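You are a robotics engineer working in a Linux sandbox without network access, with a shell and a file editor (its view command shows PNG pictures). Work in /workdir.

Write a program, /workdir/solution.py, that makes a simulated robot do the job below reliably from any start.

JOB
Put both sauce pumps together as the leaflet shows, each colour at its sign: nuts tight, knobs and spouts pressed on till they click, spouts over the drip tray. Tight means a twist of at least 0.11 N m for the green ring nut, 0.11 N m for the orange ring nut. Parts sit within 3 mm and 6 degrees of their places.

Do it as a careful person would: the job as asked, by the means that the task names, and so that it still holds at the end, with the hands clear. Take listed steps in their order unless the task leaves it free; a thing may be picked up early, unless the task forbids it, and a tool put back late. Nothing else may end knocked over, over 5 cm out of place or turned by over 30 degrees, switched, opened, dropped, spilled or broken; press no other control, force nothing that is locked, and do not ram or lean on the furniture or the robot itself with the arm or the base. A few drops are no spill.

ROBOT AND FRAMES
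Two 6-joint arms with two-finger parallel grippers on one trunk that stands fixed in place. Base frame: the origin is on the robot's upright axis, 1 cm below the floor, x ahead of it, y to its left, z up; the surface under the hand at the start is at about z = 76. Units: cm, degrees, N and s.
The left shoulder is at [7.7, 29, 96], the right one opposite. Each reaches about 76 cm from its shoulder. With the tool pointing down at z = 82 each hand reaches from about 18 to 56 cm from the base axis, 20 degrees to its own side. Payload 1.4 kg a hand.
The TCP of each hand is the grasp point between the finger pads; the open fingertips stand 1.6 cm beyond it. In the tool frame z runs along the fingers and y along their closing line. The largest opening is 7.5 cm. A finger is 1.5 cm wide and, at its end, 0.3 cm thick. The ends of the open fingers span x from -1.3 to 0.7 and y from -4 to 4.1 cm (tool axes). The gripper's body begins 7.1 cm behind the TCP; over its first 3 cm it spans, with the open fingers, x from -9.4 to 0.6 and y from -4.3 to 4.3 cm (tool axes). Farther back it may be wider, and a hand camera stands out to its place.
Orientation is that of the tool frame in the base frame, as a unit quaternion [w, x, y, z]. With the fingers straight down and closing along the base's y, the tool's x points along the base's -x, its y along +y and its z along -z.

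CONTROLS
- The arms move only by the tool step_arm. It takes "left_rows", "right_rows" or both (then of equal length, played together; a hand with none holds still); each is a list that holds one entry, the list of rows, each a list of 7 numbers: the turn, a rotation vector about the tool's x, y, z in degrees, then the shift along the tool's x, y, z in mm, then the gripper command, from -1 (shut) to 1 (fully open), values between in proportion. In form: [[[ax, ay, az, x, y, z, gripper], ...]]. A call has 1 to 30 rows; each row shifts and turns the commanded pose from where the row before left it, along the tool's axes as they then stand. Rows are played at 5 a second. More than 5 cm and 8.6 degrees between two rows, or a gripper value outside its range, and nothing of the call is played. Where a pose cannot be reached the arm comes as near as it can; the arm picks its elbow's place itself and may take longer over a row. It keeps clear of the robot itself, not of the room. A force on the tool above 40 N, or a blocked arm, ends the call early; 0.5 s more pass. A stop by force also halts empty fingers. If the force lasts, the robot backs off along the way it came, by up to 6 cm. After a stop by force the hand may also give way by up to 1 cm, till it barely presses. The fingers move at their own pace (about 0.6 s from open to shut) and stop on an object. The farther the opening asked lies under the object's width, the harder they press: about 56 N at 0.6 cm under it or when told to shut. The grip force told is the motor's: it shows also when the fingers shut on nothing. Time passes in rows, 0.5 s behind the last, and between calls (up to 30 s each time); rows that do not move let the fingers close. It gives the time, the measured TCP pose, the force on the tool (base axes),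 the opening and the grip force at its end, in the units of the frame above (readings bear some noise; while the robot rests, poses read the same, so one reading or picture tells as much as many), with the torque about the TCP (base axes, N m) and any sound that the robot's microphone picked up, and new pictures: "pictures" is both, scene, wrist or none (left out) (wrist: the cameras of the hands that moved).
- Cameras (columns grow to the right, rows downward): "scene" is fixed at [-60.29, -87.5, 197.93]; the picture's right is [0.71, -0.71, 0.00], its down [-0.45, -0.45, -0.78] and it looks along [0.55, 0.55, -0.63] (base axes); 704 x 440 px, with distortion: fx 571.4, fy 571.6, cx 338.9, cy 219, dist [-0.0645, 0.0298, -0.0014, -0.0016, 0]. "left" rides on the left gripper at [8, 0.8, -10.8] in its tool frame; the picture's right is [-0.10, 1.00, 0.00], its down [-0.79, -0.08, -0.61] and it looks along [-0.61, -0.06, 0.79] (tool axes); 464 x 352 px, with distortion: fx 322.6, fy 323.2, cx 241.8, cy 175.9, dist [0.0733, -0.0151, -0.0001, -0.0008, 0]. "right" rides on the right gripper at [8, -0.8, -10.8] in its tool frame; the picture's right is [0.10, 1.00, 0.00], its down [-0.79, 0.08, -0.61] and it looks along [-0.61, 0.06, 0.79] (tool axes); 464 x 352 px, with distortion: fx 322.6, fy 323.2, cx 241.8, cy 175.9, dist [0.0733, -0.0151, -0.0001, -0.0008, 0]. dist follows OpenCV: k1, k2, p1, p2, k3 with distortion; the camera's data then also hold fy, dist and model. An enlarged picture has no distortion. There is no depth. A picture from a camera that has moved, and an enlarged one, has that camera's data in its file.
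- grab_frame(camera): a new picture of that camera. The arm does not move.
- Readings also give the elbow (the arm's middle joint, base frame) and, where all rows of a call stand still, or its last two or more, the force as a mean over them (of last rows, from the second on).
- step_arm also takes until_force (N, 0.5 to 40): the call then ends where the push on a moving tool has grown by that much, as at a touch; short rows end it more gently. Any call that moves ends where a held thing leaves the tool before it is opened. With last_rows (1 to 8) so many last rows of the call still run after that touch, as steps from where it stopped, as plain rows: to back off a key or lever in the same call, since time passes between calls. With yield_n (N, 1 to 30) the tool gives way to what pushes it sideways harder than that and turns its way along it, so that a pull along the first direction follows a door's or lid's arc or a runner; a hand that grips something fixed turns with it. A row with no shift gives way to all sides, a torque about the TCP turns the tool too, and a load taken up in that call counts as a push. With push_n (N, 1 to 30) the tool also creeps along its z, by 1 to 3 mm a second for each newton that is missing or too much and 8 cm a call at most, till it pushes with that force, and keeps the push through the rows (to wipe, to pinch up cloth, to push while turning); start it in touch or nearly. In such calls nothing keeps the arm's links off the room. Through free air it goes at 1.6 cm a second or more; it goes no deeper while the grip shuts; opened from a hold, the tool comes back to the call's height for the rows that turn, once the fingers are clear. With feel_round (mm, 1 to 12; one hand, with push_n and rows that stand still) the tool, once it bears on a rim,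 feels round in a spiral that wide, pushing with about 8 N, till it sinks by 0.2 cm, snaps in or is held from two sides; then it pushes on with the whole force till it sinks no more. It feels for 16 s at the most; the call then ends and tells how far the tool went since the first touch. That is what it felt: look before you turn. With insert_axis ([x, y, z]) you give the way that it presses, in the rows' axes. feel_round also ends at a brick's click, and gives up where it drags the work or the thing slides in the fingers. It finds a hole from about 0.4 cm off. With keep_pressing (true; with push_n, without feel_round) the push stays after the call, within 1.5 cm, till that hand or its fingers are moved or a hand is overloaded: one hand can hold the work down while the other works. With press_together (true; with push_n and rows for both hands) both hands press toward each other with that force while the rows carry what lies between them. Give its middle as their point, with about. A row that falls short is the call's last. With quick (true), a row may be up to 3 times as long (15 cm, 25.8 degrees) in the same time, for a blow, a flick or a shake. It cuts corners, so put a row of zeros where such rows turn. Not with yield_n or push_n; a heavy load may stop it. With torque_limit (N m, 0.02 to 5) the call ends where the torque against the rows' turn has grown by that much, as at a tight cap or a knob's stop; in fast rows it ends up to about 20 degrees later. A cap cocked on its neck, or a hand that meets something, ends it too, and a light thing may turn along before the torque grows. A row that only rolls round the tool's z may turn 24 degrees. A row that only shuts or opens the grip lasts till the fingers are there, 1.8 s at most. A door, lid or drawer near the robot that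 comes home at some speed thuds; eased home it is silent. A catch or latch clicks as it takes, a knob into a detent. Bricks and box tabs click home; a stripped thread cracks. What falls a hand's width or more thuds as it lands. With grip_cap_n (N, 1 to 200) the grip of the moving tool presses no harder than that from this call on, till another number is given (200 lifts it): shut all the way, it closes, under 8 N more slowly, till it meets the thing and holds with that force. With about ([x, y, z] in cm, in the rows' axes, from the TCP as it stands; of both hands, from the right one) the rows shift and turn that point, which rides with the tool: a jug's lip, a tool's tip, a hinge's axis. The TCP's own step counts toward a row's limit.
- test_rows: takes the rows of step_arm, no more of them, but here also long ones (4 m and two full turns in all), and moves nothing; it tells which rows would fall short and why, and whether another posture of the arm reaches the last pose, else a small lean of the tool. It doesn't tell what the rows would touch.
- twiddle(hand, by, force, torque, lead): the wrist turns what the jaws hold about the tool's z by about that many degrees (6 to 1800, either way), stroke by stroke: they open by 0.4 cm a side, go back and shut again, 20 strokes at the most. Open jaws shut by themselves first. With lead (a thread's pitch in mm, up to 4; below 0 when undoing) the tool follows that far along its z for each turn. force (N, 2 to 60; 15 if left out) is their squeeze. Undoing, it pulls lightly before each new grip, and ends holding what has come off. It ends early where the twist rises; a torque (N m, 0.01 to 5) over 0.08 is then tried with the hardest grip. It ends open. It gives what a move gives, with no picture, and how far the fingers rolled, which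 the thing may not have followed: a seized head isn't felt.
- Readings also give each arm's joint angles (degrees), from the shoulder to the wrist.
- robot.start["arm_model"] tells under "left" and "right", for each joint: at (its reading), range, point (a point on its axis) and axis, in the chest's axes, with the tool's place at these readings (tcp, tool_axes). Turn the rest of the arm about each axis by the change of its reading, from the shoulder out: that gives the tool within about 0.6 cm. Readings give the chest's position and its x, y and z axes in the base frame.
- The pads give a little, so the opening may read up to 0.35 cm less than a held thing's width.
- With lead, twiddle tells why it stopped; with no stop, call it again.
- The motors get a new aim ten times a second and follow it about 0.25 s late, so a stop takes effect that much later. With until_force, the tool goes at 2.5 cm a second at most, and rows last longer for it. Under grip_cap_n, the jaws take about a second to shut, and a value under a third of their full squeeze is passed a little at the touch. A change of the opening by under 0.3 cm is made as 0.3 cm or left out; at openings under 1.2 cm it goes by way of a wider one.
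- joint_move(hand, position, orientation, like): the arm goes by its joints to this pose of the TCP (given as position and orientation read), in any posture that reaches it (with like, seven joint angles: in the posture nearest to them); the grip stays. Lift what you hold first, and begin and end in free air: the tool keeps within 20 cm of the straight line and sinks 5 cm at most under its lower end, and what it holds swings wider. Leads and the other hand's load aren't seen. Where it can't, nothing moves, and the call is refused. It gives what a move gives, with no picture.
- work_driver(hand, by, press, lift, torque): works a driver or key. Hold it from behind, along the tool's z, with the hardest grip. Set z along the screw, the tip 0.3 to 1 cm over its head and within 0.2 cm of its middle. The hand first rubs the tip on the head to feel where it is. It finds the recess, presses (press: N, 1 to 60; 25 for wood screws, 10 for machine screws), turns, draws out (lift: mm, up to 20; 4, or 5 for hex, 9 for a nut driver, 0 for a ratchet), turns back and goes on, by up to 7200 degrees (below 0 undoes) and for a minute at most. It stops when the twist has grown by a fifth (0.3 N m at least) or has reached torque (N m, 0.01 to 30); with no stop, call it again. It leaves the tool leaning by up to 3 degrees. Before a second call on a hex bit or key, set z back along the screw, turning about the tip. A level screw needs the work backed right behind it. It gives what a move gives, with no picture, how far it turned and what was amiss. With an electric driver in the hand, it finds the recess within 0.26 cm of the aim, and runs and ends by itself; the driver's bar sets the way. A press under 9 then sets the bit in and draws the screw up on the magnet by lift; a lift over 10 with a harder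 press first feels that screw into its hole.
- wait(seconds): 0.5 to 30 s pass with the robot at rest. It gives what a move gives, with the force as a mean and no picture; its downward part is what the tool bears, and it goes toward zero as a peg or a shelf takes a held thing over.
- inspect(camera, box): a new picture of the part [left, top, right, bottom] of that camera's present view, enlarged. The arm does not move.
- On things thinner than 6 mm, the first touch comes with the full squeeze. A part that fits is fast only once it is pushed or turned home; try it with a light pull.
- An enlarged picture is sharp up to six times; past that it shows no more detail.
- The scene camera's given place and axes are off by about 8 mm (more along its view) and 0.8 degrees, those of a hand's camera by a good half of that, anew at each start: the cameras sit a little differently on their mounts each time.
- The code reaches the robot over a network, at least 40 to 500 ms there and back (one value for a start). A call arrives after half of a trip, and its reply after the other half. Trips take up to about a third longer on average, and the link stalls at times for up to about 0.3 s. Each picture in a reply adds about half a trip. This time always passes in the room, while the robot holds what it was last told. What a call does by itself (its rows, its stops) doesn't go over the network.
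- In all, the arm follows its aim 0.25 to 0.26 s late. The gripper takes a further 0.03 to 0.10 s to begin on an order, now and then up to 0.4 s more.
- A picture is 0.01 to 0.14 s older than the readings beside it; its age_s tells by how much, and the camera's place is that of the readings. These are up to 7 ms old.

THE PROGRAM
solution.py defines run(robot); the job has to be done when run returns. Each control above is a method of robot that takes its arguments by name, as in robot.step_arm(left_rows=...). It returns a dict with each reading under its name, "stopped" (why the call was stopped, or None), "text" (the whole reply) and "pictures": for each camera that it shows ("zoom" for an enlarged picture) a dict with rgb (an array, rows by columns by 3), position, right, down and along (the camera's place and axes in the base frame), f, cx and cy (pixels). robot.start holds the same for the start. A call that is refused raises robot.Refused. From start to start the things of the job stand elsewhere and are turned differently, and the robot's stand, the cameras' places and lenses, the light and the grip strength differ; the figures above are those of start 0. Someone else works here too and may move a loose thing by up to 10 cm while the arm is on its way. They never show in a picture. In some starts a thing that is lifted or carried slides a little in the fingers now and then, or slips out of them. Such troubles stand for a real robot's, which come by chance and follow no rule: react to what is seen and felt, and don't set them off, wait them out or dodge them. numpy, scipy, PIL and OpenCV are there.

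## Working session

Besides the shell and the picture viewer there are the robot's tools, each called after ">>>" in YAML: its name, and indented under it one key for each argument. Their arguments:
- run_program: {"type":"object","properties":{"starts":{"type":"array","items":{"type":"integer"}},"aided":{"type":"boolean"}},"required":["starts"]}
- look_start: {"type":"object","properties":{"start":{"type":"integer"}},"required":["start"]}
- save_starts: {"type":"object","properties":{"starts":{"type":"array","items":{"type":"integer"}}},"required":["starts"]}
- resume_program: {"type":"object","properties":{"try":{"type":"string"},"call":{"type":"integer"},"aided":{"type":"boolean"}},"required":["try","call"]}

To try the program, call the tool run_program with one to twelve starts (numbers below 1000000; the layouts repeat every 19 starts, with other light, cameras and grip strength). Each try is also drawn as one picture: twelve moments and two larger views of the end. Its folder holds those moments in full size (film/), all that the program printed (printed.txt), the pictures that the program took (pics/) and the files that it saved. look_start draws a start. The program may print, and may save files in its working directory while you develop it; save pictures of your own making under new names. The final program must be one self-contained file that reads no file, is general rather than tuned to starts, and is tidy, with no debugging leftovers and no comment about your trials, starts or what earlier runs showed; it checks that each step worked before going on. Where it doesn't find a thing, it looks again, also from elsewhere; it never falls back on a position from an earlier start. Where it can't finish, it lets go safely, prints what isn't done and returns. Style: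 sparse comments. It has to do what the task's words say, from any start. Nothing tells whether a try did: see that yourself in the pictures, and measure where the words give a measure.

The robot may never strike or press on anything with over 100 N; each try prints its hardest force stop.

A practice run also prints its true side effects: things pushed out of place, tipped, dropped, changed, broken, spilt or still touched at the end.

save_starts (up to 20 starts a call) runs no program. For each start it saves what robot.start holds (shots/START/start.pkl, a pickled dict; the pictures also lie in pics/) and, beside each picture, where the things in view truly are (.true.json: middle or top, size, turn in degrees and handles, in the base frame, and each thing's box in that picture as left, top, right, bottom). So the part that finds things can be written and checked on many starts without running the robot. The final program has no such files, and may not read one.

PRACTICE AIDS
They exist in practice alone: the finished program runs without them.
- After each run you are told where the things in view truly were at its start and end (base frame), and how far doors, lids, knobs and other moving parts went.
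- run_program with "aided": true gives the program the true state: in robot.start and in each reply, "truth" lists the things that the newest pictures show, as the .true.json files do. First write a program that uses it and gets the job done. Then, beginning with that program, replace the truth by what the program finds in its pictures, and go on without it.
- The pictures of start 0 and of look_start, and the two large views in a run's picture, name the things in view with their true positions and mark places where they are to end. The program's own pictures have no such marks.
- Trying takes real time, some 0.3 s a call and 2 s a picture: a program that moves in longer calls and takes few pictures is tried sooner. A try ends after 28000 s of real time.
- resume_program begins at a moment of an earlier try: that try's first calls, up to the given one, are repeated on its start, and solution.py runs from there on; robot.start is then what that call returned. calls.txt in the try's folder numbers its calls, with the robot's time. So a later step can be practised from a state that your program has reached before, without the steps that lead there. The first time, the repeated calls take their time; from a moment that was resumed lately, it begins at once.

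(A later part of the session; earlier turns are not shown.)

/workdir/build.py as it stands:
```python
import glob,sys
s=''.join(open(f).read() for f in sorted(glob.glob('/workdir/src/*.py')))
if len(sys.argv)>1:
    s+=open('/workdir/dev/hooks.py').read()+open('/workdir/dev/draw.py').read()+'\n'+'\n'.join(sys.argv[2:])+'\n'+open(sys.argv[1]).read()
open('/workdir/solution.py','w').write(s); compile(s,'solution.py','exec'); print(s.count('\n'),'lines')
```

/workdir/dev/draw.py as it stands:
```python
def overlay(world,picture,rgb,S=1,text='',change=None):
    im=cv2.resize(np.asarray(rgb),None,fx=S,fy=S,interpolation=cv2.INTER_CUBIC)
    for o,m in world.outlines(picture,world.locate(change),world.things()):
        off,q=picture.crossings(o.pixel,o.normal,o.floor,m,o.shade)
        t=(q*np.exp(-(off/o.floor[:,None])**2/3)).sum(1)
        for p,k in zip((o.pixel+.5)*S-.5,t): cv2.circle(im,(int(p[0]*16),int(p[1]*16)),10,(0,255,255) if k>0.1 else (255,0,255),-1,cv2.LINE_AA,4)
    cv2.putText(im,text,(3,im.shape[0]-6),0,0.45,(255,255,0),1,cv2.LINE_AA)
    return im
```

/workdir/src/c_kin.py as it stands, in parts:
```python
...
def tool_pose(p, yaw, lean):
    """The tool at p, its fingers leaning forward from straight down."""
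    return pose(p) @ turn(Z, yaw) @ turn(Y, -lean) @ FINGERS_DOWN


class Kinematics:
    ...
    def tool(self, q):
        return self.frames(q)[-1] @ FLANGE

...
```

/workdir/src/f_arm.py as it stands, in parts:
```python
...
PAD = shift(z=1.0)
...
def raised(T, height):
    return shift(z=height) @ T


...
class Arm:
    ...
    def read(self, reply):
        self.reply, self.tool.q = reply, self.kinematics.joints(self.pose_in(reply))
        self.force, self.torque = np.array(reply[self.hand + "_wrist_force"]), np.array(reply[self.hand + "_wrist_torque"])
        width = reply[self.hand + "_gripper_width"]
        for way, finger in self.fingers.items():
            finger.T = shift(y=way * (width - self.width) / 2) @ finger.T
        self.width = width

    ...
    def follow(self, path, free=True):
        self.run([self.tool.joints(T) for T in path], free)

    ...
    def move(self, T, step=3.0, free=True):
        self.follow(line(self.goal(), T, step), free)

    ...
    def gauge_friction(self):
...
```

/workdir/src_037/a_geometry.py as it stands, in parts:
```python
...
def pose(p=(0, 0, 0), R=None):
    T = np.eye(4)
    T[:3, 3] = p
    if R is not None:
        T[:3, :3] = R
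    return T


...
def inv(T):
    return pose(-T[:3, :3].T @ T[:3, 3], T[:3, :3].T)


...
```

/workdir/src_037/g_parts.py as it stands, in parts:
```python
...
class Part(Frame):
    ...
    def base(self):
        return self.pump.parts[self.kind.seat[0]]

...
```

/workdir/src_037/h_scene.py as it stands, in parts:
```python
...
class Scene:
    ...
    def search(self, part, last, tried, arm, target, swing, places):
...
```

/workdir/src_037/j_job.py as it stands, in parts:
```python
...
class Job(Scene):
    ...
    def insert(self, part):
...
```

>>> run_program:
  starts: [38,43]

```text
start 38: the program ran to its end; ended at 1748 s after 883 calls; force stops 0; side effects: none; picture: runs/038_start38/film.png
truly, at the start (base frame, cm): sauce station middle [35.5, 2.5, 76.4], turned -94.0 degrees; sauce jar middle [46.8, 19.9, 78.8], turned -92.0 degrees; green jar lid middle [47.1, 30.4, 76.0], turned -92.0 degrees; green pump barrel middle [34.7, 18.3, 79.4], turned -92.0 degrees; valve ball middle [27.9, 15.5, 75.4], turned 8.0 degrees; pump spring middle [25.9, 23.6, 76.6], turned -92.0 degrees; green piston middle [35.0, 25.1, 78.8], turned -92.0 degrees; portion collar middle [26.1, 29.1, 75.4], turned -92.0 degrees; sauce jar middle [45.6, -15.5, 78.8], turned -92.0 degrees; orange jar lid middle [45.2, -26.0, 76.0], turned -92.0 degrees; orange pump barrel middle [33.6, -13.0, 79.4], turned -92.0 degrees; valve ball middle [27.2, -11.5, 75.4], turned 23.0 degrees; pump spring middle [24.5, -17.7, 76.6], turned -92.0 degrees; orange piston middle [33.4, -19.8, 78.8], turned -92.0 degrees; portion collar middle [24.3, -23.2, 75.4], turned -92.0 degrees; green ring nut middle [26.3, 35.1, 75.4], turned -92.0 degrees
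truly, at the end (base frame, cm): sauce station middle [35.5, 2.5, 76.4], turned -94.0 degrees; sauce jar middle [39.3, 7.1, 79.1], turned -94.0 degrees; green jar lid middle [39.3, 7.0, 84.1], turned -95.0 degrees; green pump barrel middle [41.5, 6.9, 81.2], turned -97.0 degrees; valve ball middle [41.5, 6.9, 77.7], turned 52.0 degrees; green piston middle [41.5, 6.9, 86.9], turned -84.0 degrees; portion collar middle [41.5, 6.9, 87.4], turned -60.0 degrees; sauce jar middle [38.6, -2.5, 79.1], turned -95.0 degrees; orange jar lid middle [38.6, -2.5, 84.1], turned -95.0 degrees; orange pump barrel middle [40.8, -2.7, 81.2], turned 173.0 degrees; orange piston middle [40.8, -2.8, 86.9], turned -149.0 degrees; portion collar middle [40.8, -2.7, 87.4], turned -123.0 degrees; green ring nut middle [41.5, 6.9, 85.8], turned 158.0 degrees; green pump knob middle [41.5, 6.9, 91.2], turned -126.0 degrees; green spout middle [32.7, 7.6, 87.4], turned -95.0 degrees; orange ring nut middle [40.8, -2.7, 85.8], turned -82.0 degrees

start 43: the program ran to its end; ended at 1856 s after 1002 calls; force stops 0; side effects: none; picture: runs/038_start43/film.png
truly, at the start (base frame, cm): sauce station middle [55.3, -2.0, 78.0], turned -95.0 degrees; sauce jar middle [65.3, 14.9, 80.4], turned -96.0 degrees; green jar lid middle [66.5, 25.3, 77.6], turned -96.0 degrees; green pump barrel middle [47.1, 13.3, 81.0], turned 31.0 degrees; valve ball middle [59.9, 10.3, 77.0], turned 86.0 degrees; pump spring middle [44.8, 20.1, 78.2], turned -96.0 degrees; green piston middle [53.9, 21.0, 80.4], turned -96.0 degrees; portion collar middle [45.4, 25.6, 77.0], turned -96.0 degrees; sauce jar middle [63.1, -20.5, 80.4], turned -95.0 degrees; orange jar lid middle [62.1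, -30.9, 77.6], turned -95.0 degrees; orange pump barrel middle [51.3, -17.4, 81.0], turned -95.0 degrees; valve ball middle [42.4, -16.0, 77.0], turned -95.0 degrees; pump spring middle [41.9, -21.5, 78.2], turned -95.0 degrees; orange piston middle [50.7, -24.1, 80.4], turned -95.0 degrees; portion collar middle [41.4, -27.0, 77.0], turned -95.0 degrees; green ring nut middle [46.0, 31.6, 77.0], turned -96.0 degrees
truly, at the end (base frame, cm): sauce station middle [55.3, -2.0, 78.0], turned -95.0 degrees; sauce jar middle [59.1, 2.5, 80.7], turned -96.0 degrees; green jar lid middle [59.0, 2.6, 85.7], turned -96.0 degrees; green pump barrel middle [61.2, 2.4, 82.8], turned -8.0 degrees; pump spring middle [61.2, 2.4, 82.3], turned -101.0 degrees; green piston middle [61.3, 2.4, 88.5], turned -120.0 degrees; portion collar middle [61.3, 2.3, 89.0], turned -111.0 degrees; sauce jar middle [58.2, -7.0, 80.7], turned -95.0 degrees; orange jar lid middle [58.1, -7.0, 85.7], turned -95.0 degrees; orange pump barrel middle [60.4, -7.2, 82.8], turned -95.0 degrees; orange piston middle [60.4, -7.2, 88.5], turned -89.0 degrees; portion collar middle [60.4, -7.2, 89.0], turned -82.0 degrees; green ring nut middle [61.2, 2.4, 87.3], turned -129.0 degrees; green pump knob middle [61.3, 2.4, 92.8], turned -112.0 degrees; green spout middle [52.5, 3.3, 89.0], turned -96.0 degrees; orange ring nut middle [60.4, -7.2, 87.3], turned -64.0 degrees
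```

```bash
cd /workdir; for s in 38 43; do echo "--- $s"; grep -E "^== end|Trouble|to_stop|Error|heard|real|check_seat|test_rows|fall short" runs/038_start$s/printed.txt | grep -v "^== [go]" | cut -c1-170; done
```

```text
--- 38
  check_seat[78] green jar [ 0.06 -0.01 -0.02] yaw 0.1 tilt 0.2
  check_seat[113] orange jar [ 0.06 -0.   -0.01] yaw -0.4 tilt 0.2
  check_seat[144] green lid [ 0.05 -0.02  0.03] yaw -0.3 tilt 0.1
  check_seat[174] orange lid [-0.03  0.03  0.03] yaw 0.4 tilt 0.1
  check_seat[204] green barrel [-0.01  0.03  0.01] yaw -0.2 tilt 0.2
  check_seat[230] orange barrel [-0.03  0.01  0.02] yaw 0.1 tilt 0.1
  check_seat[254] green ball [0. 0. 0.] yaw 0.0 tilt 0.0
  check_seat[276] orange ball [0. 0. 0.] yaw 0.0 tilt 0.0
  check_seat[302] green spring [0. 0. 0.] yaw 0.0 tilt 0.0
   [303] test_rows: None ['every row is in reach']
  check_seat[340] orange spring [0. 0. 0.] yaw 0.0 tilt 0.0
  check_seat[364] green piston [0.06 0.04 0.02] yaw 0.0 tilt 0.4
  check_seat[390] orange piston [-0.05 -0.06  0.03] yaw -0.0 tilt 0.3
  check_seat[499] green nut [-0.01 -0.01 -0.03] yaw -0.0 tilt 0.2
   [500] test_rows: None ["right hand would fall short: row 2 (row 2: the arm would meet the robot's body; short by 2.6 cm and 0.0 degrees; no clear posture reaches the l
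   [501] test_rows: None ['every row is in reach']
   [503] test_rows: None ['every row is in reach']
   [513] test_rows: None ['every row is in reach']
  check_seat[623] orange nut [ 0.    0.01 -0.08] yaw 0.0 tilt 0.1
  check_seat[652] green collar [0.02 0.09 0.04] yaw -0.0 tilt 0.3
   [653] test_rows: None ["right hand would fall short: row 2 (row 2: the arm would meet the robot's body; short by 1.1 cm and 0.0 degrees; another posture of the arm rea
   [654] test_rows: None ['every row is in reach']
   [656] test_rows: None ['every row is in reach']
Trouble: the orange collar was not where it had been.
   [670] test_rows: None ["right hand would fall short: row 1, 2 (row 1: the arm would meet the robot's body; short by 9.1 cm and 78.0 degrees; no clear posture reaches t
   [671] test_rows: None ["right hand would fall short: row 2, 3 (row 2: the arm would meet the robot's body; short by 0.9 cm and 0.0 degrees; no clear posture reaches th
   [672] test_rows: None ["right hand would fall short: row 1, 2 (row 1: the arm would meet the robot's body; short by 9.4 cm and 92.0 degrees; no clear posture reaches t
   [673] test_rows: None ["right hand would fall short: row 1, 2 (row 1: the arm would meet the robot's body; short by 9.0 cm and 77.0 degrees; no clear posture reaches t
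   [674] test_rows: None ["right hand would fall short: row 2 (row 2: the arm would meet the robot's body; short by 3.2 cm and 0.0 degrees; no clear posture reaches the l
   [675] test_rows: None ["right hand would fall short: row 3 (row 3: the arm would meet the robot's body; short by 4.1 cm and 0.0 degrees; no clear posture reaches the l
   [676] test_rows: None ["right hand would fall short: row 1, 2 (row 1: the arm would meet the robot's body; short by 0.4 cm and 1.0 degrees; no clear posture reaches th
   [677] test_rows: None ["right hand would fall short: row 1, 2 (row 1: the arm would meet the robot's body; short by 9.7 cm and 107.0 degrees; no clear posture reaches 
   [678] test_rows: None ["right hand would fall short: row 1, 2 (row 1: the arm would meet the robot's body; short by 0.5 cm and 1.0 degrees; no clear posture reaches th
   [679] test_rows: None ["right hand would fall short: row 1, 2 (row 1: the arm would meet the robot's body; short by 9.4 cm and 91.0 degrees; no clear posture reaches t
   [680] test_rows: None ["right hand would fall short: row 1, 2, 3 (row 1: the arm would meet the robot's body; short by 6.8 cm and 93.0 degrees; no clear posture reache
   [681] test_rows: None ["right hand would fall short: row 2, 3 (row 2: the arm would meet the robot's body; short by 1.4 cm and 0.0 degrees; no clear posture reaches th
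   [682] test_rows: None ["right hand would fall short: row 1, 2, 3 (row 1: the arm would meet the robot's body; short by 6.5 cm and 78.0 degrees; no clear posture reache
   [683] test_rows: None ["right hand would fall short: row 2, 3 (row 2: the arm would meet the robot's body; short by 0.5 cm and 0.0 degrees; no clear posture reaches th
   [684] test_rows: None ["right hand would fall short: row 1, 2 (row 1: the arm would meet the robot's body; short by 9.8 cm and 108.0 degrees; no clear posture reaches 
   [685] test_rows: None ["right hand would fall short: row 3 (row 3: the arm would meet the robot's body; short by 3.9 cm and 0.0 degrees; no clear posture reaches the l
   [686] test_rows: None ["right hand would fall short: row 1, 2 (row 1: the arm would meet the robot's body; short by 9.6 cm and 105.0 degrees; no clear posture reaches 
   [687] test_rows: None ["right hand would fall short: row 1, 2 (row 1: the arm would meet the robot's body; short by 8.5 cm and 63.0 degrees; no clear posture reaches t
   [688] test_rows: None ['every row is in reach']
   [689] test_rows: None ['every row is in reach']
Trouble: the right arm fell short.
   [699] test_rows: None ["right hand would fall short: row 2 (row 2: the arm would meet the robot's body; short by 1.2 cm and 0.0 degrees; no clear posture reaches the l
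   [700] test_rows: None ['every row is in reach']
   [701] test_rows: None ['every row is in reach']
   [709] test_rows: None ['every row is in reach']
  check_seat[731] orange collar [-0.03  0.02  0.04] yaw -0.0 tilt 0.0
   [762] step_arm: None ['heard: snap']
  check_seat[767] green knob [0.   0.01 0.  ] yaw -0.0 tilt 0.2
   [799] step_arm: None ['heard: snap']
  check_seat[804] orange knob [-0.   -0.   -0.01] yaw -0.0 tilt 0.1
   [836] step_arm: None ['heard: snap']
  check_seat[841] green spout [-0.01  0.01  0.04] yaw 0.0 tilt 0.1
   [874] step_arm: None ['heard: snap']
  check_seat[879] orange spout [-0.01 -0.01  0.04] yaw -0.4 tilt 0.2
== end @call 879 t=1738 real=2603
real 2610.225392818451
--- 43
  check_seat[87] green jar [ 0.08  0.04 -0.01] yaw -0.0 tilt 0.2
  check_seat[118] orange jar [-0.05 -0.05 -0.03] yaw -0.0 tilt 0.1
  check_seat[150] green lid [-0.01 -0.04  0.04] yaw -0.3 tilt 0.1
Trouble: the orange lid was not where it had been.
  check_seat[195] orange lid [0.04 0.12 0.04] yaw 0.4 tilt 0.1
  check_seat[235] green barrel [0.02 0.03 0.  ] yaw 0.3 tilt 0.1
  check_seat[263] orange barrel [0.   0.03 0.01] yaw -0.2 tilt 0.2
  check_seat[286] green ball [0. 0. 0.] yaw 0.0 tilt 0.0
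  check_seat[309] orange ball [0. 0. 0.] yaw 0.0 tilt 0.0
  check_seat[344] green spring [0. 0. 0.] yaw 0.0 tilt 0.0
  check_seat[377] orange spring [0. 0. 0.] yaw 0.0 tilt 0.0
  check_seat[412] green piston [-0.07  0.03  0.03] yaw 0.0 tilt 0.1
  check_seat[447] orange piston [-0.02  0.02  0.02] yaw 0.0 tilt 0.3
  check_seat[618] green nut [-0.02 -0.    0.01] yaw -0.0 tilt 0.1
Trouble: the orange nut is not in the right hand.
  check_seat[786] orange nut [0.01 0.   0.  ] yaw -0.0 tilt 0.2
  check_seat[813] green collar [-0.02  0.02  0.03] yaw -0.0 tilt 0.1
  check_seat[837] orange collar [0.02 0.07 0.03] yaw 0.0 tilt 0.2
   [866] step_arm: None ['heard: snap']
  check_seat[871] green knob [ 0.02 -0.    0.03] yaw 0.0 tilt 0.3
   [909] step_arm: None ['heard: snap']
  check_seat[914] orange knob [ 0.   -0.   -0.01] yaw 0.0 tilt 0.1
   [952] step_arm: None ['heard: snap']
  check_seat[957] green spout [-0.    0.01  0.04] yaw 0.1 tilt 0.1
   [993] step_arm: None ['heard: snap']
  check_seat[998] orange spout [-0.01 -0.01  0.03] yaw -0.9 tilt 0.1
== end @call 998 t=1845 real=2893
real 2901.480395078659
```

View /workdir/runs/038_start43/film.png

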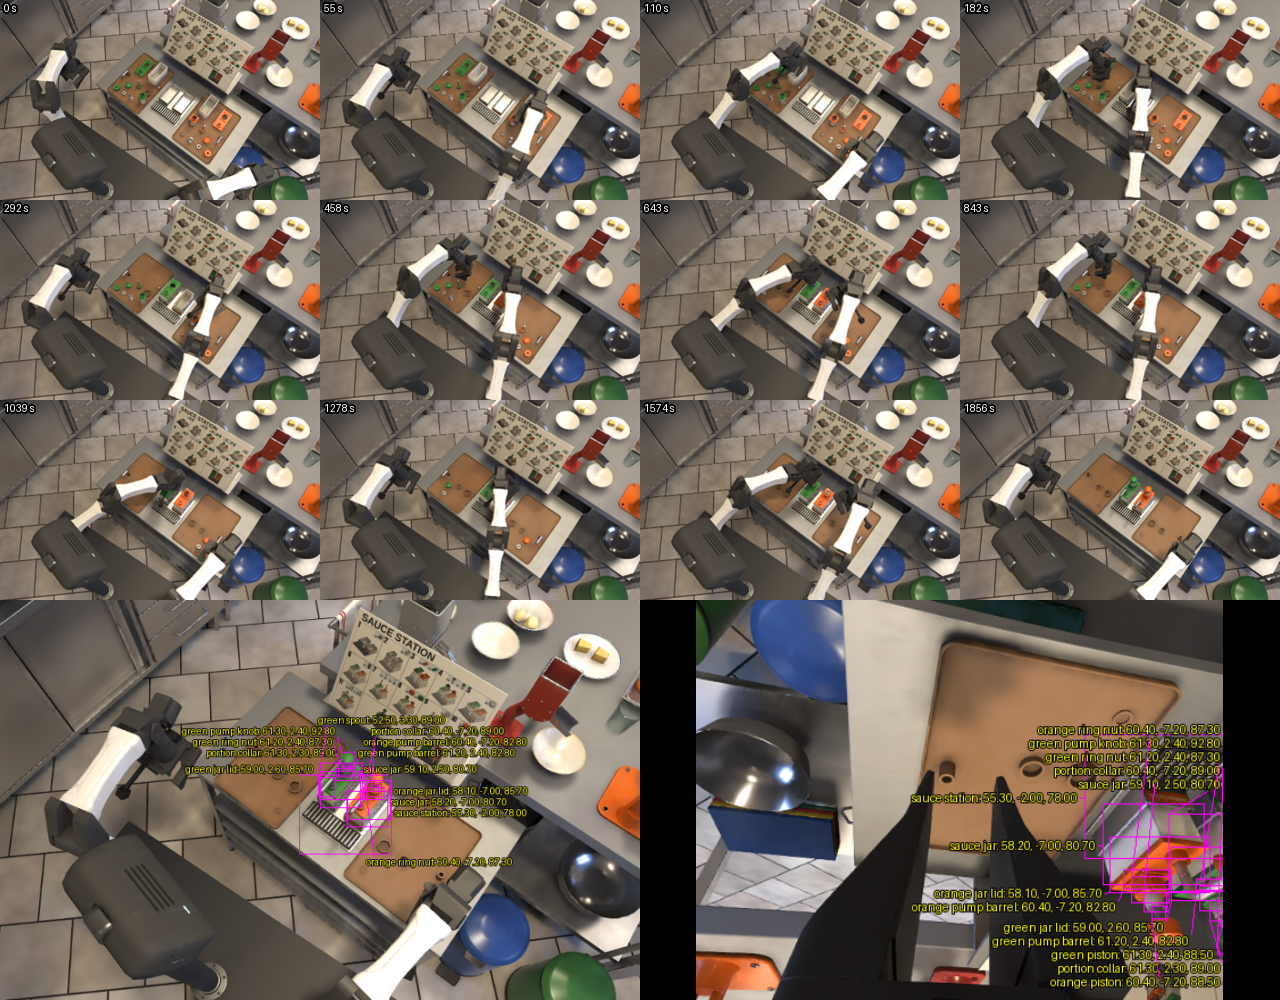

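```bash
cd /workdir && grep -n "Trouble" runs/038_start43/printed.txt; awk '/^== orange nut/{p=1} p' runs/038_start43/printed.txt | grep -v "   look\|  move" | cut -c1-190 | head -60; echo; awk '/\[688\]/{p=1} p' runs/038_start38/printed.txt | cut -c1-230 | head -40
```

```text
211:Trouble: the orange lid was not where it had been.
859:Trouble: the orange nut is not in the right hand.
== orange nut @call 618 t=1143 real=1542
  to_seat[618] orange nut right cost 26 lean 40 pad [0.   0.   1.25] goal [60.06 -7.84 87.44] yaw 23.8 tilt 0.2
  travel[619] left to [ 28.  34. 102.] err [0.19 0.3  0.04] q [ 11. -10.  13.  76.  -0.   6.]
  travel[621] right to [ 39.29 -33.1   81.89] err [ 0.   -0.18 -0.06] q [ -4.   6.  57. -16.  -2.  -3.]
  sees[622] orange nut True 0.79 [ 39.98 -33.24  76.17] yaw -6.2 tilt 0.3
  settle[624] err [-0.01  0.08 -0.1 ] F [-0.1 -1.1  1.4]
  sees[625] orange nut True 0.78 [ 39.98 -33.22  76.18] yaw -6.2 tilt 0.5
  grip[627] right (0, 30.0) width 3.93 F [0.  0.3 1.4] grip 26.0
  travel[630] right to [59.38 -8.12 96.36] err [-0.14  0.28 -0.27] q [ 24.  45. -38.  41.   0.  -5.]
  travel[631] left to [ 51.03  13.99 102.41] err [ 0.07 -0.    0.52] q [-14.  33. -37.  69. -25.  41.]
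  likeliest[634] orange nut score 0.67 proof 0.74 station 0.75
  sight[634] orange nut 0.67 off [-0.32 -0.03  7.54] yaw 1.9 tilt 0.6 pad [0.02 0.02 1.24] lean 38.9
  settle[636] err [ 0.04  0.03 -0.18] F [3.4 1.  0.9]
  likeliest[638] orange nut score 0.64 proof 0.70 station 0.73
  sight[638] orange nut 0.64 off [ 0.02 -0.11  6.64] yaw 0.0 tilt 0.4 pad [0.04 0.02 1.23] lean 39.0
  settle[641] err [-0.03 -0.01  0.13] F [1.7 1.6 0.5]
  likeliest[643] orange nut score 0.64 proof 0.73 station 0.75
  sight[643] orange nut 0.64 off [-0.03  0.    7.01] yaw -0.3 tilt 0.3 pad [0.06 0.02 1.23] lean 38.9
  work_in[644] True rise 4.26 goal 4.54 miss 0.12
  bear[646] (1.8, 0, 0) d [-0.28  0.03  0.32] F [-0.7 -0.6  0.6] M [-0.03 -0.01  0.  ]
  bear[647] (1.8, 0.2, 0.0) d [-0.06 -0.12  0.19] F [ 0.6 -1.3  0.2] M [ 0.03 -0.04  0.06]
  work_in[647] True rise 0.89 goal 1.10 miss 0.13
  travel[648] left to [ 28.  34. 102.] err [ 0.14  0.01 -0.02] q [ 11. -10.  14.  75.  -1.   6.]
  stroke[648] [ 48 -48]
  grip[649] right (5.45,) width 5.42 F [ 0.8 -0.4  0.4] grip 0.1
  grip[655] right (0, 21) width 3.84 F [3.  0.8 1.3] grip 18.9
  twist[657] -48 False rise 0.88 
  grip[658] right (5.45,) width 5.44 F [-0.8 -0.3 -0.3] grip 0.1
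  grip[663] right (0, 21) width 3.91 F [-0.2  0.   0.4] grip 18.9
  twist[665] -48 False rise 0.79 
  grip[666] right (5.45,) width 5.5 F [-2.8 -0.7 -0.2] grip 0.0
  grip[672] right (0, 21) width 3.93 F [-1.   0.5  1. ] grip 19.4
  twist[674] -48 False rise 0.70 
  grip[675] right (5.45,) width 5.44 F [-1.4  0.4  0.3] grip 0.0
  grip[680] right (0, 21) width 3.95 F [2.  0.6 2.1] grip 19.5
  twist[682] -48 False rise 0.61 
  grip[683] right (5.45,) width 5.44 F [-2.6 -1.1 -1. ] grip 0.0
  grip[687] right (0, 21) width 3.91 F [2.4 0.6 2.3] grip 18.9
  twist[689] -48 False rise 0.51 
  grip[690] right (5.45,) width 5.42 F [-1.3 -0.4  0.2] grip 0.0
  grip[696] right (0, 21) width 3.91 F [2.5 0.1 0.7] grip 18.4
  twist[698] -48 False rise 0.39 
  grip[699] right (5.45,) width 5.48 F [ 0.3 -0.2  1.1] grip 0.1
  grip[703] right (0, 21) width 3.86 F [-1.4 -1.  -0.3] grip 19.4
  twist[705] -48 False rise 0.33 
  grip[706] right (5.45,) width 5.46 F [0.8 1.  0.9] grip 0.0
  grip[710] right (0, 21) width 3.89 F [1.7 1.2 3.8] grip 17.5
  twist[712] -48 False rise 0.27 
  grip[713] right (5.45,) width 5.48 F [-1.4 -1.7  0.7] grip 0.0
  grip[719] right (0, 21) width 3.97 F [ 1.1 -0.3  2.8] grip 19.5
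  twist[721] -48 False rise 0.20 
  grip[722] right (5.45,) width 5.46 F [ 0.3 -0.1  0.5] grip 0.0
  grip[728] right (0, 21) width 3.93 F [-2.4 -1.1 -0.2] grip 18.8
  twist[735] -48 False rise 0.12 
  grip[736] right (5.45,) width 5.44 F [-0.5 -1.   0.2] grip 0.1
  grip[742] right (0, 21) width 3.95 F [1.3 0.5 0.6] grip 18.9
  twist[749] -48 False rise 0.04 
  grip[750] right (5.45,) width 5.46 F [-2.5 -0.9 -0.1] grip 0.1
  grip[756] right (0, 21) width 5.0 F [-1.5 -0.6  1.1] grip 20.2
Trouble: the orange nut is not in the right hand.

   [688] test_rows: None ['every row is in reach']
  to_seat[688] orange collar right cost 43 lean 10 pad [0.   0.   1.25] goal [39.97 -2.31 86.93] yaw -6.0 tilt 0.2
   [689] test_rows: None ['every row is in reach']
  move[691] right err [-0.08  0.03 -0.11] F [ 0.7 -0.8  1. ] M [-0.04  0.05 -0.01]
  travel[691] right to [ 23.09 -28.34  80.74] err [-0.08  0.03 -0.11] q [  8.  -6.  64.  24.   4. -34.]
   look 692 r x1.9 rfing:81 rfing:80 otray:83 ocoll:77 oknob:79
  sees[692] orange collar True 0.78 [ 23.22 -28.25  74.84] yaw 0.1 tilt 0.6
  settle[694] err [0.   0.01 0.02] F [-0.9 -0.1  1. ]
   look 695 r x1.8 rfing:80 rfing:79 otray:83 ocoll:76 oknob:77 ospou:56
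  sees[695] orange collar True 0.76 [ 23.23 -28.26  74.85] yaw 0.1 tilt 0.7
   [696] step_arm: None ["right hand out of reach, approached as far as the arm can: row 5 (row 5: the arm would meet the robot's body; short by 0.5 cm and 1.0 degrees)"]
Trouble: the right arm fell short.
  move[697] left err [-0.24 -0.06  0.15] F [-0.8  0.1 -1.2] M [ 0.01 -0.02  0.01]
  move[698] right err [ 0.06  0.07 -0.14] F [ 0.1  0.  -0.5] M [-0.03 -0.06 -0.01]
   [699] test_rows: None ["right hand would fall short: row 2 (row 2: the arm would meet the robot's body; short by 1.2 cm and 0.0 degrees; no clear posture reaches the last pose from here; it does with the tool turned by [-7.0, 1
   [700] test_rows: None ['every row is in reach']
  to_seat[700] orange collar right cost 31 lean 15 pad [0.   0.   1.25] goal [39.97 -2.32 86.93] yaw -36.0 tilt 0.2
   [701] test_rows: None ['every row is in reach']
  travel[702] right to [ 23.18 -28.53  80.72] err [-0.3   0.11 -0.22] q [  4.  -9.  65.  28.  14. -69.]
   look 703 r x1.8 rfing:81 rfing:68 otray:75 ocoll:79 oknob:82
  sees[703] orange collar True 0.78 [ 23.26 -28.29  74.85] yaw 0.1 tilt 0.7
  settle[704] err [ 0.01 -0.04 -0.13] F [-0.7 -0.1  0.5]
   look 705 r x1.8 rfing:79 rfing:71 otray:78 ocoll:78 oknob:82
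  sees[705] orange collar True 0.78 [ 23.26 -28.27  74.85] yaw 0.1 tilt 0.7
  move[706] right err [0.01 0.13 0.02] F [ 0.2 -1.   0.9] M [-0.03  0.06  0.02]
  grip[707] right (0, 30.0) width 2.03 F [ 0.5 -0.4  2.3] grip 27.3
  move[708] right err [0.21 0.18 0.08] F [ 0.1 -0.7 -1.1] M [-0.02 -0.02 -0.03]
   [709] test_rows: None ['every row is in reach']
  move[711] right err [-0.11  0.05 -0.03] F [-0.9 -0.7  0.5] M [-0.03  0.06 -0.01]
  travel[711] right to [39.86 -2.41 95.04] err [-0.11  0.05 -0.03] q [ 39.  33. -21.  62.  -1.   3.]
  travel[712] left to [ 26.06  16.71 100.69] err [-0.13 -0.62 -0.12] q [-31. -28.  33.  48. -13.  20.]
   look 713 l x1.0 lfing:81 lfing:77 stat:62 gjar:67 glid:82 gbarr:53 gpist:57 gnut:64 gcoll:79 otray:77 ojar:53 olid:69 obarr:47 opist:68 onut:53 oknob:62 ospou:62
  likeliest[715] orange collar score 0.52 proof 0.70 station 0.74
   look 714 l x4.9 otray:75 opist:83 onut:70 ocoll:66
   look 715 r x1.9 rfing:70 rfing:65 stat:64 gjar:53 glid:83 gbarr:74 gpist:73 gnut:72 gcoll:84 olid:83 obarr:66 opist:74 onut:68 ocoll:65
  sight[715] orange collar 0.52 off [-0.17  0.07  5.77] yaw -0.2 tilt 1.9 pad [0.03 0.06 1.16] lean 15.8
  settle[718] err [-0.06 -0.03 -0.17] F [2.  1.4 0.2]
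  likeliest[720] orange collar score 0.52 proof 0.68 station 0.75
   look 719 l x4.9 otray:76 opist:79 onut:70 ocoll:64
   look 720 r x2.1 rfing:70 rfing:67 gjar:61 glid:83 gbarr:81 gpist:69 gnut:77 gcoll:83 olid:83 obarr:52 opist:76 onut:70 ocoll:66
```

```bash
cd /workdir && sed -n 836,900p runs/038_start43/printed.txt | cut -c1-200; cat see.py; ls runs/038_start43/looks | grep jpg | awk '$0>"0720" && $0<"0790"' | tr '\n' ' '
```

```text
  twist[721] -48 False rise 0.20 
  grip[722] right (5.45,) width 5.46 F [ 0.3 -0.1  0.5] grip 0.0
   look 724 r x2.4 rfing:74 rfing:68 gjar:29 glid:67 gbarr:56 gnut:76 ojar:51 olid:84 obarr:74 opist:51 onut:68
  move[725] right err [-0.52 -0.15 -0.75] F [2.9 1.1 1.6] M [0.   0.02 0.05]
  move[726] right err [-0.2  -0.08 -1.08] F [0.6 0.  0.2] M [ 0.01 -0.03  0.03]
  move[727] right err [-0.02 -0.11 -0.31] F [4.9 1.  0.6] M [0.   0.05 0.01]
  grip[728] right (0, 21) width 3.93 F [-2.4 -1.1 -0.2] grip 18.8
  move[735] right err [-0.46 -0.14  0.08] F [-4.2 -2.9 -0.5] M [0.03 0.02 0.02]
  twist[735] -48 False rise 0.12 
  grip[736] right (5.45,) width 5.44 F [-0.5 -1.   0.2] grip 0.1
   look 738 r x2.3 rfing:75 rfing:77 gjar:41 glid:71 gbarr:50 gnut:77 ojar:49 olid:84 obarr:77 opist:59 onut:68
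  move[739] right err [-0.17  0.44 -0.03] F [3.2 0.5 0. ] M [0.   0.02 0.04]
  move[740] right err [ 0.31 -0.01  1.41] F [2.3 1.  0.8] M [ 0.01  0.05 -0.02]
  move[741] right err [-0.3  -0.12 -0.8 ] F [ 4.   0.2 -0.1] M [ 0.01  0.02 -0.01]
  grip[742] right (0, 21) width 3.95 F [1.3 0.5 0.6] grip 18.9
  move[749] right err [-0.49 -0.11 -0.07] F [-5.7 -2.2  0.4] M [0.06 0.02 0.03]
  twist[749] -48 False rise 0.04 
  grip[750] right (5.45,) width 5.46 F [-2.5 -0.9 -0.1] grip 0.1
   look 752 r x2.3 rfing:71 rfing:68 gtray:69 gjar:43 glid:80 gnut:55 gspou:41 olid:85 obarr:80 opist:65 onut:70
  move[753] right err [-0.22 -0.36 -0.67] F [ 0.7  0.4 -0.3] M [-0.04  0.04  0.  ]
  move[754] right err [-0.16 -0.38 -0.31] F [-4.4 -0.6 -0.8] M [ 0.02 -0.01 -0.01]
  move[755] right err [-0.11  0.   -0.62] F [4.7 0.9 0.7] M [ 0.01  0.06 -0.02]
  grip[756] right (0, 21) width 5.0 F [-1.5 -0.6  1.1] grip 20.2
Trouble: the orange nut is not in the right hand.
  move[757] left err [-0.11  0.01  0.02] F [1.9 0.2 0.9] M [-0.03 -0.02 -0.03]
  grip[758] right (6.2,) width 6.19 F [ 1.6 -0.8 -0.5] grip 0.1
  move[759] right err [-0.02  0.04 -0.15] F [ 0.7 -0.6 -0.2] M [0.02 0.02 0.  ]
  stroke[759] [ 40 -48]
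  travel[760] right to [59.84 -8.38 96.35] err [ 0.13 -0.08  0.36] q [ 23.  46. -42.  42.   1.  -7.]
   look 761 r x1.0 rfing:78 rfing:80 gtray:58 gjar:50 glid:82 gbarr:79 gpist:71 gnut:78 opist:76 onut:61
  move[762] right err [-0.09  0.29  0.38] F [0.6 0.1 1.2] M [-0.03  0.02 -0.03]
  grip[763] right (5.45,) width 5.48 F [0.1 0.7 0.3] grip 0.0
   look 765 r x2.2 rfing:74 rfing:78 gjar:44 glid:72 gbarr:52 gnut:78 ojar:3 olid:84 obarr:77 opist:70 onut:67
  move[766] right err [-0.11  0.01 -0.99] F [4.9 1.8 0.3] M [ 0.    0.05 -0.02]
  move[767] right err [-0.06 -0.08 -0.01] F [2.9 0.4 0.9] M [ 0.01  0.01 -0.02]
  grip[768] right (0, 21) width 3.95 F [0.4 0.3 0. ] grip 19.0
   Mz -0.01 0.43
  move[772] right err [-0.27  0.14  0.23] F [-4.  -1.4 -2. ] M [ 0.   -0.09  0.01]
  twist[772] -8 True rise 0.01 
  grip[773] right (5.45,) width 5.44 F [-0.2  0.5 -1. ] grip 0.0
   look 775 r x2.3 rfing:73 rfing:76 gjar:39 glid:74 gbarr:64 gnut:77 ojar:14 olid:84 obarr:75 opist:58 onut:68
  move[776] right err [ 0.   -0.47 -0.74] F [4.3 0.2 0.1] M [-0.01  0.06 -0.01]
  move[777] right err [-0.09 -0.18 -0.52] F [-0.6 -0.6 -1.6] M [ 0.02 -0.01  0.04]
  move[778] right err [ 0.06 -0.07 -0.05] F [5.2 2.  0.6] M [0.   0.02 0.03]
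  grip[779] right (0, 21) width 3.89 F [1.2 0.4 0.6] grip 18.6
   Mz -0.01 0.27
   Mz 0.01 0.45
  move[782] right err [0.22 0.54 0.44] F [-0.5 -0.2 -3.9] M [ 0.   -0.11  0.  ]
  twist[782] 8 True rise 0.00 
  grip[783] right (5.15,) width 5.14 F [-0.1  0.7 -0.6] grip 0.0
  move[784] right err [-0.09  0.4   1.2 ] F [-3.  -1.5 -1.4] M [-0.01 -0.03  0.  ]
  likeliest[786] orange nut score 0.44 proof 0.80 station 0.76
   look 785 l x4.9 glid:81 gbarr:70 gnut:64 ojar:63 olid:83 obarr:61 onut:55
   look 786 r x2.4 gjar:63 glid:85 gbarr:79 gnut:75 opist:79 onut:76
  check_seat[786] orange nut [0.01 0.   0.  ] yaw -0.0 tilt 0.2
== green collar @call 786 t=1421 real=2178
  to_seat[786] green collar left cost 31 lean 45 pad [0.   0.   1.25] goal [61.08  1.26 88.29] yaw -24.1 tilt 0.3
  travel[787] right to [ 28.   -35.43 102.  ] err [-0.58  0.59  0.15] q [-11. -12.  15.  73.   2. -16.]
  travel[788] left to [44.79 24.94 81.77] err [-0.28 -0.    0.03] q [ -7.  16.  50. -20.   2.  -4.]
   look 789 l x1.7 lfing:80 lfing:81 gtray:71 gcoll:83 gknob:58 gspou:69
  sees[789] green collar True 0.84 [45.51 24.87 76.17] yaw -7.2 tilt 0.2
  settle[791] err [ 0.04 -0.02  0.03] F [-0.3 -0.4 -0.1]
   look 792 l x1.7 lfing:79 lfing:72 gtray:74 gcoll:83 gknob:62 gspou:70
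  sees[792] green collar True 0.85 [45.5  24.88 76.18] yaw -7.2 tilt 0.2
  move[793] left err [-0.04  0.05  0.  ] F [-1.   0.4  0.5] M [ 0.01 -0.04  0.01]
# python3 see.py COLS SCALE run:ids ...   (id with r suffix = raw picture)
import sys,pickle,cv2,numpy as np,glob
from PIL import Image
ims=[]
for a in sys.argv[3:]:
    run,ids=a.split(':'); run=run.replace('s','_start')
    for i in ids.split(','):
        f=f'/workdir/runs/{run}/looks/{int(i.rstrip("r")):04d}'
        im=cv2.imdecode(pickle.load(open(f+'.pkl','rb'))['rgb'],1) if i.endswith('r') or not glob.glob(f+'.jpg') else np.array(Image.open(f+'.jpg'))
        im=cv2.resize(im,None,fx=float(sys.argv[2]),fy=float(sys.argv[2]),interpolation=cv2.INTER_AREA if float(sys.argv[2])<1 else cv2.INTER_CUBIC)
        cv2.putText(im,f'{run[4:]} {i}',(3,12),0,0.4,(255,255,0),1,cv2.LINE_AA); ims.append(im)
cols=int(sys.argv[1]); H,W=ims[0].shape[:2]; m=np.zeros((H*((len(ims)+cols-1)//cols),W*cols,3),np.uint8)
for k,i in enumerate(ims): m[k//cols*H:k//cols*H+H,k%cols*W:k%cols*W+W]=i
Image.fromarray(m).save('/tmp/m.png')
0724.jpg 0738.jpg 0752.jpg 0761.jpg 0765.jpg 0775.jpg 0785.jpg 0786.jpg 0789.jpg 
```

```bash
cd /workdir && cat > /tmp/rg.py <<'E'
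import re,sys,numpy as np,glob
np.set_printoptions(precision=2,suppress=True,linewidth=220)
for f in sys.argv[1:]:
    L=open(f+'/printed.txt').read().split('\n'); out={'left':[],'right':[]}
    print(f,[l.split('] ',1)[1] for l in L if 'gauge_fr' in l])
    for i,l in enumerate(L):
        if '(0, 21)' in l:
            j=i-1; e=[]
            while 'move[' in L[j] or 'Mz' in L[j]:
                if 'move[' in L[j]: e.insert(0,[float(x) for x in re.search(r'err \[(.*?)\]',L[j])[1].split()])
                j-=1
            out[l.split()[1]].append(np.array(e))
    for h,v in out.items():
        if v: print(' ',h,'first z',np.array([e[0,2] for e in v]),'\n       last z',np.array([e[-1,2] for e in v]),'\n       last xy',np.array([np.hypot(*e[-1,:2]) for e in v]))
E
python3 /tmp/rg.py runs/037_start39 runs/038_start38 runs/038_start43 runs/026_start6
```

```text
runs/037_start39 ['[0.42 0.43 0.52 0.75 0.71 0.41]', '[0.29 0.7  0.81 0.78 0.73 0.29]']
  left first z [-0.33  0.43 -0.19 -1.19  0.33  0.05 -0.25  0.03 -0.52] 
       last z [-0.05  0.06 -0.19 -0.08 -0.07  0.05 -0.34  0.03 -0.32] 
       last xy [0.3  0.11 0.08 0.19 0.19 0.04 0.16 0.11 0.05]
  right first z [ 0.13 -1.03 -0.94  0.01 -0.71 -1.06 -0.44 -0.5  -0.47 -0.41] 
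       last z [ 0.13  0.2  -0.05  0.01 -0.18  0.3  -0.22  1.17 -0.36 -0.36] 
       last xy [0.19 0.16 0.14 0.26 0.11 0.16 0.16 0.51 0.33 0.31]
runs/038_start38 ['[0.52 0.45 0.61 0.68 0.53 0.56]', '[0.35 0.49 0.63 0.62 0.48 0.61]']
  left first z [-0.03  0.03 -0.08 -0.06 -0.08  0.13 -0.01  0.1  -0.27] 
       last z [-0.03  0.03 -0.08 -0.06 -0.08  0.13 -0.23  0.1  -0.17] 
       last xy [0.27 0.02 0.08 0.13 0.07 0.05 0.09 0.22 0.02]
  right first z [ 0.41 -0.5   0.53 -0.57 -0.07  0.07 -0.63  0.33 -0.52] 
       last z [ 0.12 -0.14  0.12 -0.06 -0.07  0.07 -0.53 -0.01 -0.25] 
       last xy [0.28 0.24 0.25 0.08 0.24 0.24 0.3  0.09 0.2 ]
runs/038_start43 ['[0.26 0.48 0.65 0.63 0.52 0.41]', '[0.16 0.71 0.75 0.77 0.85 0.45]']
  left first z [ 0.4  -1.23  1.2  -0.12 -0.33  0.2  -0.06 -0.56 -0.55  0.55 -0.14 -0.65  0.42  0.22 -0.66 -0.85] 
       last z [-0.06 -0.27 -0.06 -0.12 -0.31  0.2  -0.06 -0.28 -0.15 -0.84 -0.14 -0.46 -0.26  0.22 -0.24 -0.38] 
       last xy [0.1  0.06 0.11 0.09 0.2  0.02 0.   0.15 0.02 0.07 0.05 0.05 0.11 0.04 0.05 0.21]
  right first z [ 0.4  -0.25 -0.45  0.39  0.2  -1.26  0.18  0.16 -0.61 -0.75 -0.03 -0.67 -0.99 -0.74] 
       last z [-0.88 -0.12 -0.47 -0.03  0.2  -0.29  0.18  0.16 -0.86 -0.31 -0.8  -0.62 -0.01 -0.05] 
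       last xy [0.13 0.1  0.17 0.06 0.14 0.1  0.22 0.23 0.69 0.11 0.32 0.11 0.1  0.09]
runs/026_start6 ['[0.27 0.36 0.3  0.43 0.82 0.28]', '[0.11 0.45 0.59 0.77 0.7  0.22]']
```

```bash
cd /workdir; cat dev/x_desc.py | head -40; cat dev/x_nut.py | head -30
```

```text
def run(robot):
    try:
        sc=dev_job(robot); part=sc.parts[1]; rng=np.random.default_rng(0)
        for arm in sc.arms[::-1]:
          T0=sc.carrying(part,7.5) if arm.side<0 else tool_pose((45,22,92),-20,20); pt=part.T[:3,3] if arm.side<0 else (0,0,6)
          arm.travel(T0); arm.settle(T0,0.3)
          for name,n,up,ru in(('slow',9,1.2,1),('mid',5,1.2,1),('fast',3,1.2,1),('big',7,2.0,2.5),('bigfast',4,2.0,2.5),('ease',12,2.0,2.5),('dither',0,0,0),('vib',10,1.2,1.5)):
            E=[];D=[]
            for k in range(7):
                T=pose(rng.normal(0,.1,3))@T0
                q, above = arm.tool.joints(T), arm.tool.joints(raised(T, up)); sg=np.where(arm.tool.joints(raised(T, -1)) - q > -1e-4, 1,-1)
                start = above - sg*RUN_UP*ru
                if name=='dither': 
                    arm.run([q],free=False); arm.send([arm.kinematics.tool(q+(-1)**i*np.array([1,1,-1,1,1,1])*(arm.friction*2+0.008)*(1-i/19)) for i in range(20)])
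                elif name=='ease': arm.run([above,start]+[q+(start-q)*s**2 for s in np.linspace(1,0,n)],free=False)
                elif name=='vib': arm.run([above,start]+[q+(start-q)*s-sg*0.0017*(i%2==0) for i,s in enumerate(np.linspace(1,0,n))]+[q-sg*0.0017,q]*2,free=False)
                else: arm.run([above, start] + list(np.linspace(start, q, n)),free=False)
                p=apply(arm.tool.pose(),pt); E.append(p-apply(T,pt))
                if name!='dither':
                    arm.move(raised(arm.goal(),-0.6),0.35,free=False); D.append(apply(arm.tool.pose(),pt)-p)
            print('X',arm.hand,name,np.mean(E,0),np.std(E,0),'desc',*((np.mean(D,0),np.std(D,0)) if D else ()))
    except Exception: traceback.print_exc(file=sys.stdout)
    print('real',time.time()-DEV.t0); print(' '*3000)
def run(robot):
    sc=dev_job(robot)
    for i,nm in ((16,('green pump knob','green piston')),(18,('green spout','green jar lid'))):
      try:
        part=sc.parts[i]; checkpoint(sc,part.name)
        arm=sc.fetch(part); sc.bring(arm,part)
        part.kind.release=1.05
        sc.insert(arm,part); checkpoint(sc,'over'); print(tr(*nm))
        for force in range(2,34,3):
            T=sc.carrying(part,part.rise()); arm.bear(T,(T@part.T)[:3,3],force); print('   rise %.2f'%part.rise(),tr(*nm))
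            if 'click' in arm.reply['text']: break
        T=sc.carrying(part,part.rise())
        arm.run([arm.tool.joints(T)] * 8, False, np.outer(np.linspace(1, 0, 8), arm.strain(T, (T @ part.T)[:3, 3], force)))
        sc.sight(arm,part); print(tr(*nm))
        sc.let_go(arm,part); sc.sight(arm,part); print(tr(*nm))
      except Exception: traceback.print_exc(file=sys.stdout)
    checkpoint(sc,'end'); print(' '*3000)
```

```bash
cd /workdir && cat > dev/x_swing.py <<'E'
def run(robot):
    sc=Job(robot); rng=np.random.default_rng(0)
    for arm in sc.arms:
        arm.opening=5.4; arm.move(tool_pose((27, arm.side * 30, 104), 0, 12))
    arm=sc.arms[1]; arm.gauge_friction()
    hand=lambda a,z,o=(0,0,0): pose(o)@tool_pose((57,-7,89.5+z),23+a,36)@inv(PAD)
    arm.move(hand(0,6)); arm.move(hand(0,0)); arm.follow([hand(a,0) for a in range(0,49,8)])
    for name in 'ABCDE':
        E=[]
        for k in range(9):
            arm.follow([hand(a,-0.2) for a in range(40,-49,-8)],free=False)
            T=hand(48,0,rng.normal(0,.08,3)); base=list(np.linspace(-48,48,14))
            if name=='A':
                arm.follow([hand(a,0.5) for a in base]); arm.move(T,0.45)
            if name=='B':
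                arm.follow([hand(a,1.5) for a in base]); arm.move(T,0.45)
            if name=='C':
                arm.follow([hand(a,1.5) for a in base],free=False); arm.follow([raised(T,1.5*s*s) for s in np.linspace(1,0,8)])
            if name=='D':
                arm.follow([hand(a,1.5) for a in base[:-1]+[44,46,47,47.6,48]]); arm.follow([raised(T,1.5*s*s) for s in np.linspace(1,0,8)])
            if name=='E':
                arm.follow([hand(a,0.7) for a in base],free=False); arm.follow([raised(T,0.7*s*s) for s in np.linspace(1,0,6)])
            E.append((arm.tool.pose()-T)[:3]@PAD[:,3])
        E=np.array(E); print('X',name,E.mean(0),E.std(0),E[:,2])
    arm.move(hand(48,6)); arm.move(tool_pose((30,-30,104),0,12)); print(' '*3000)
E
python3 build.py dev/x_swing.py
```

```text
2200 lines
```

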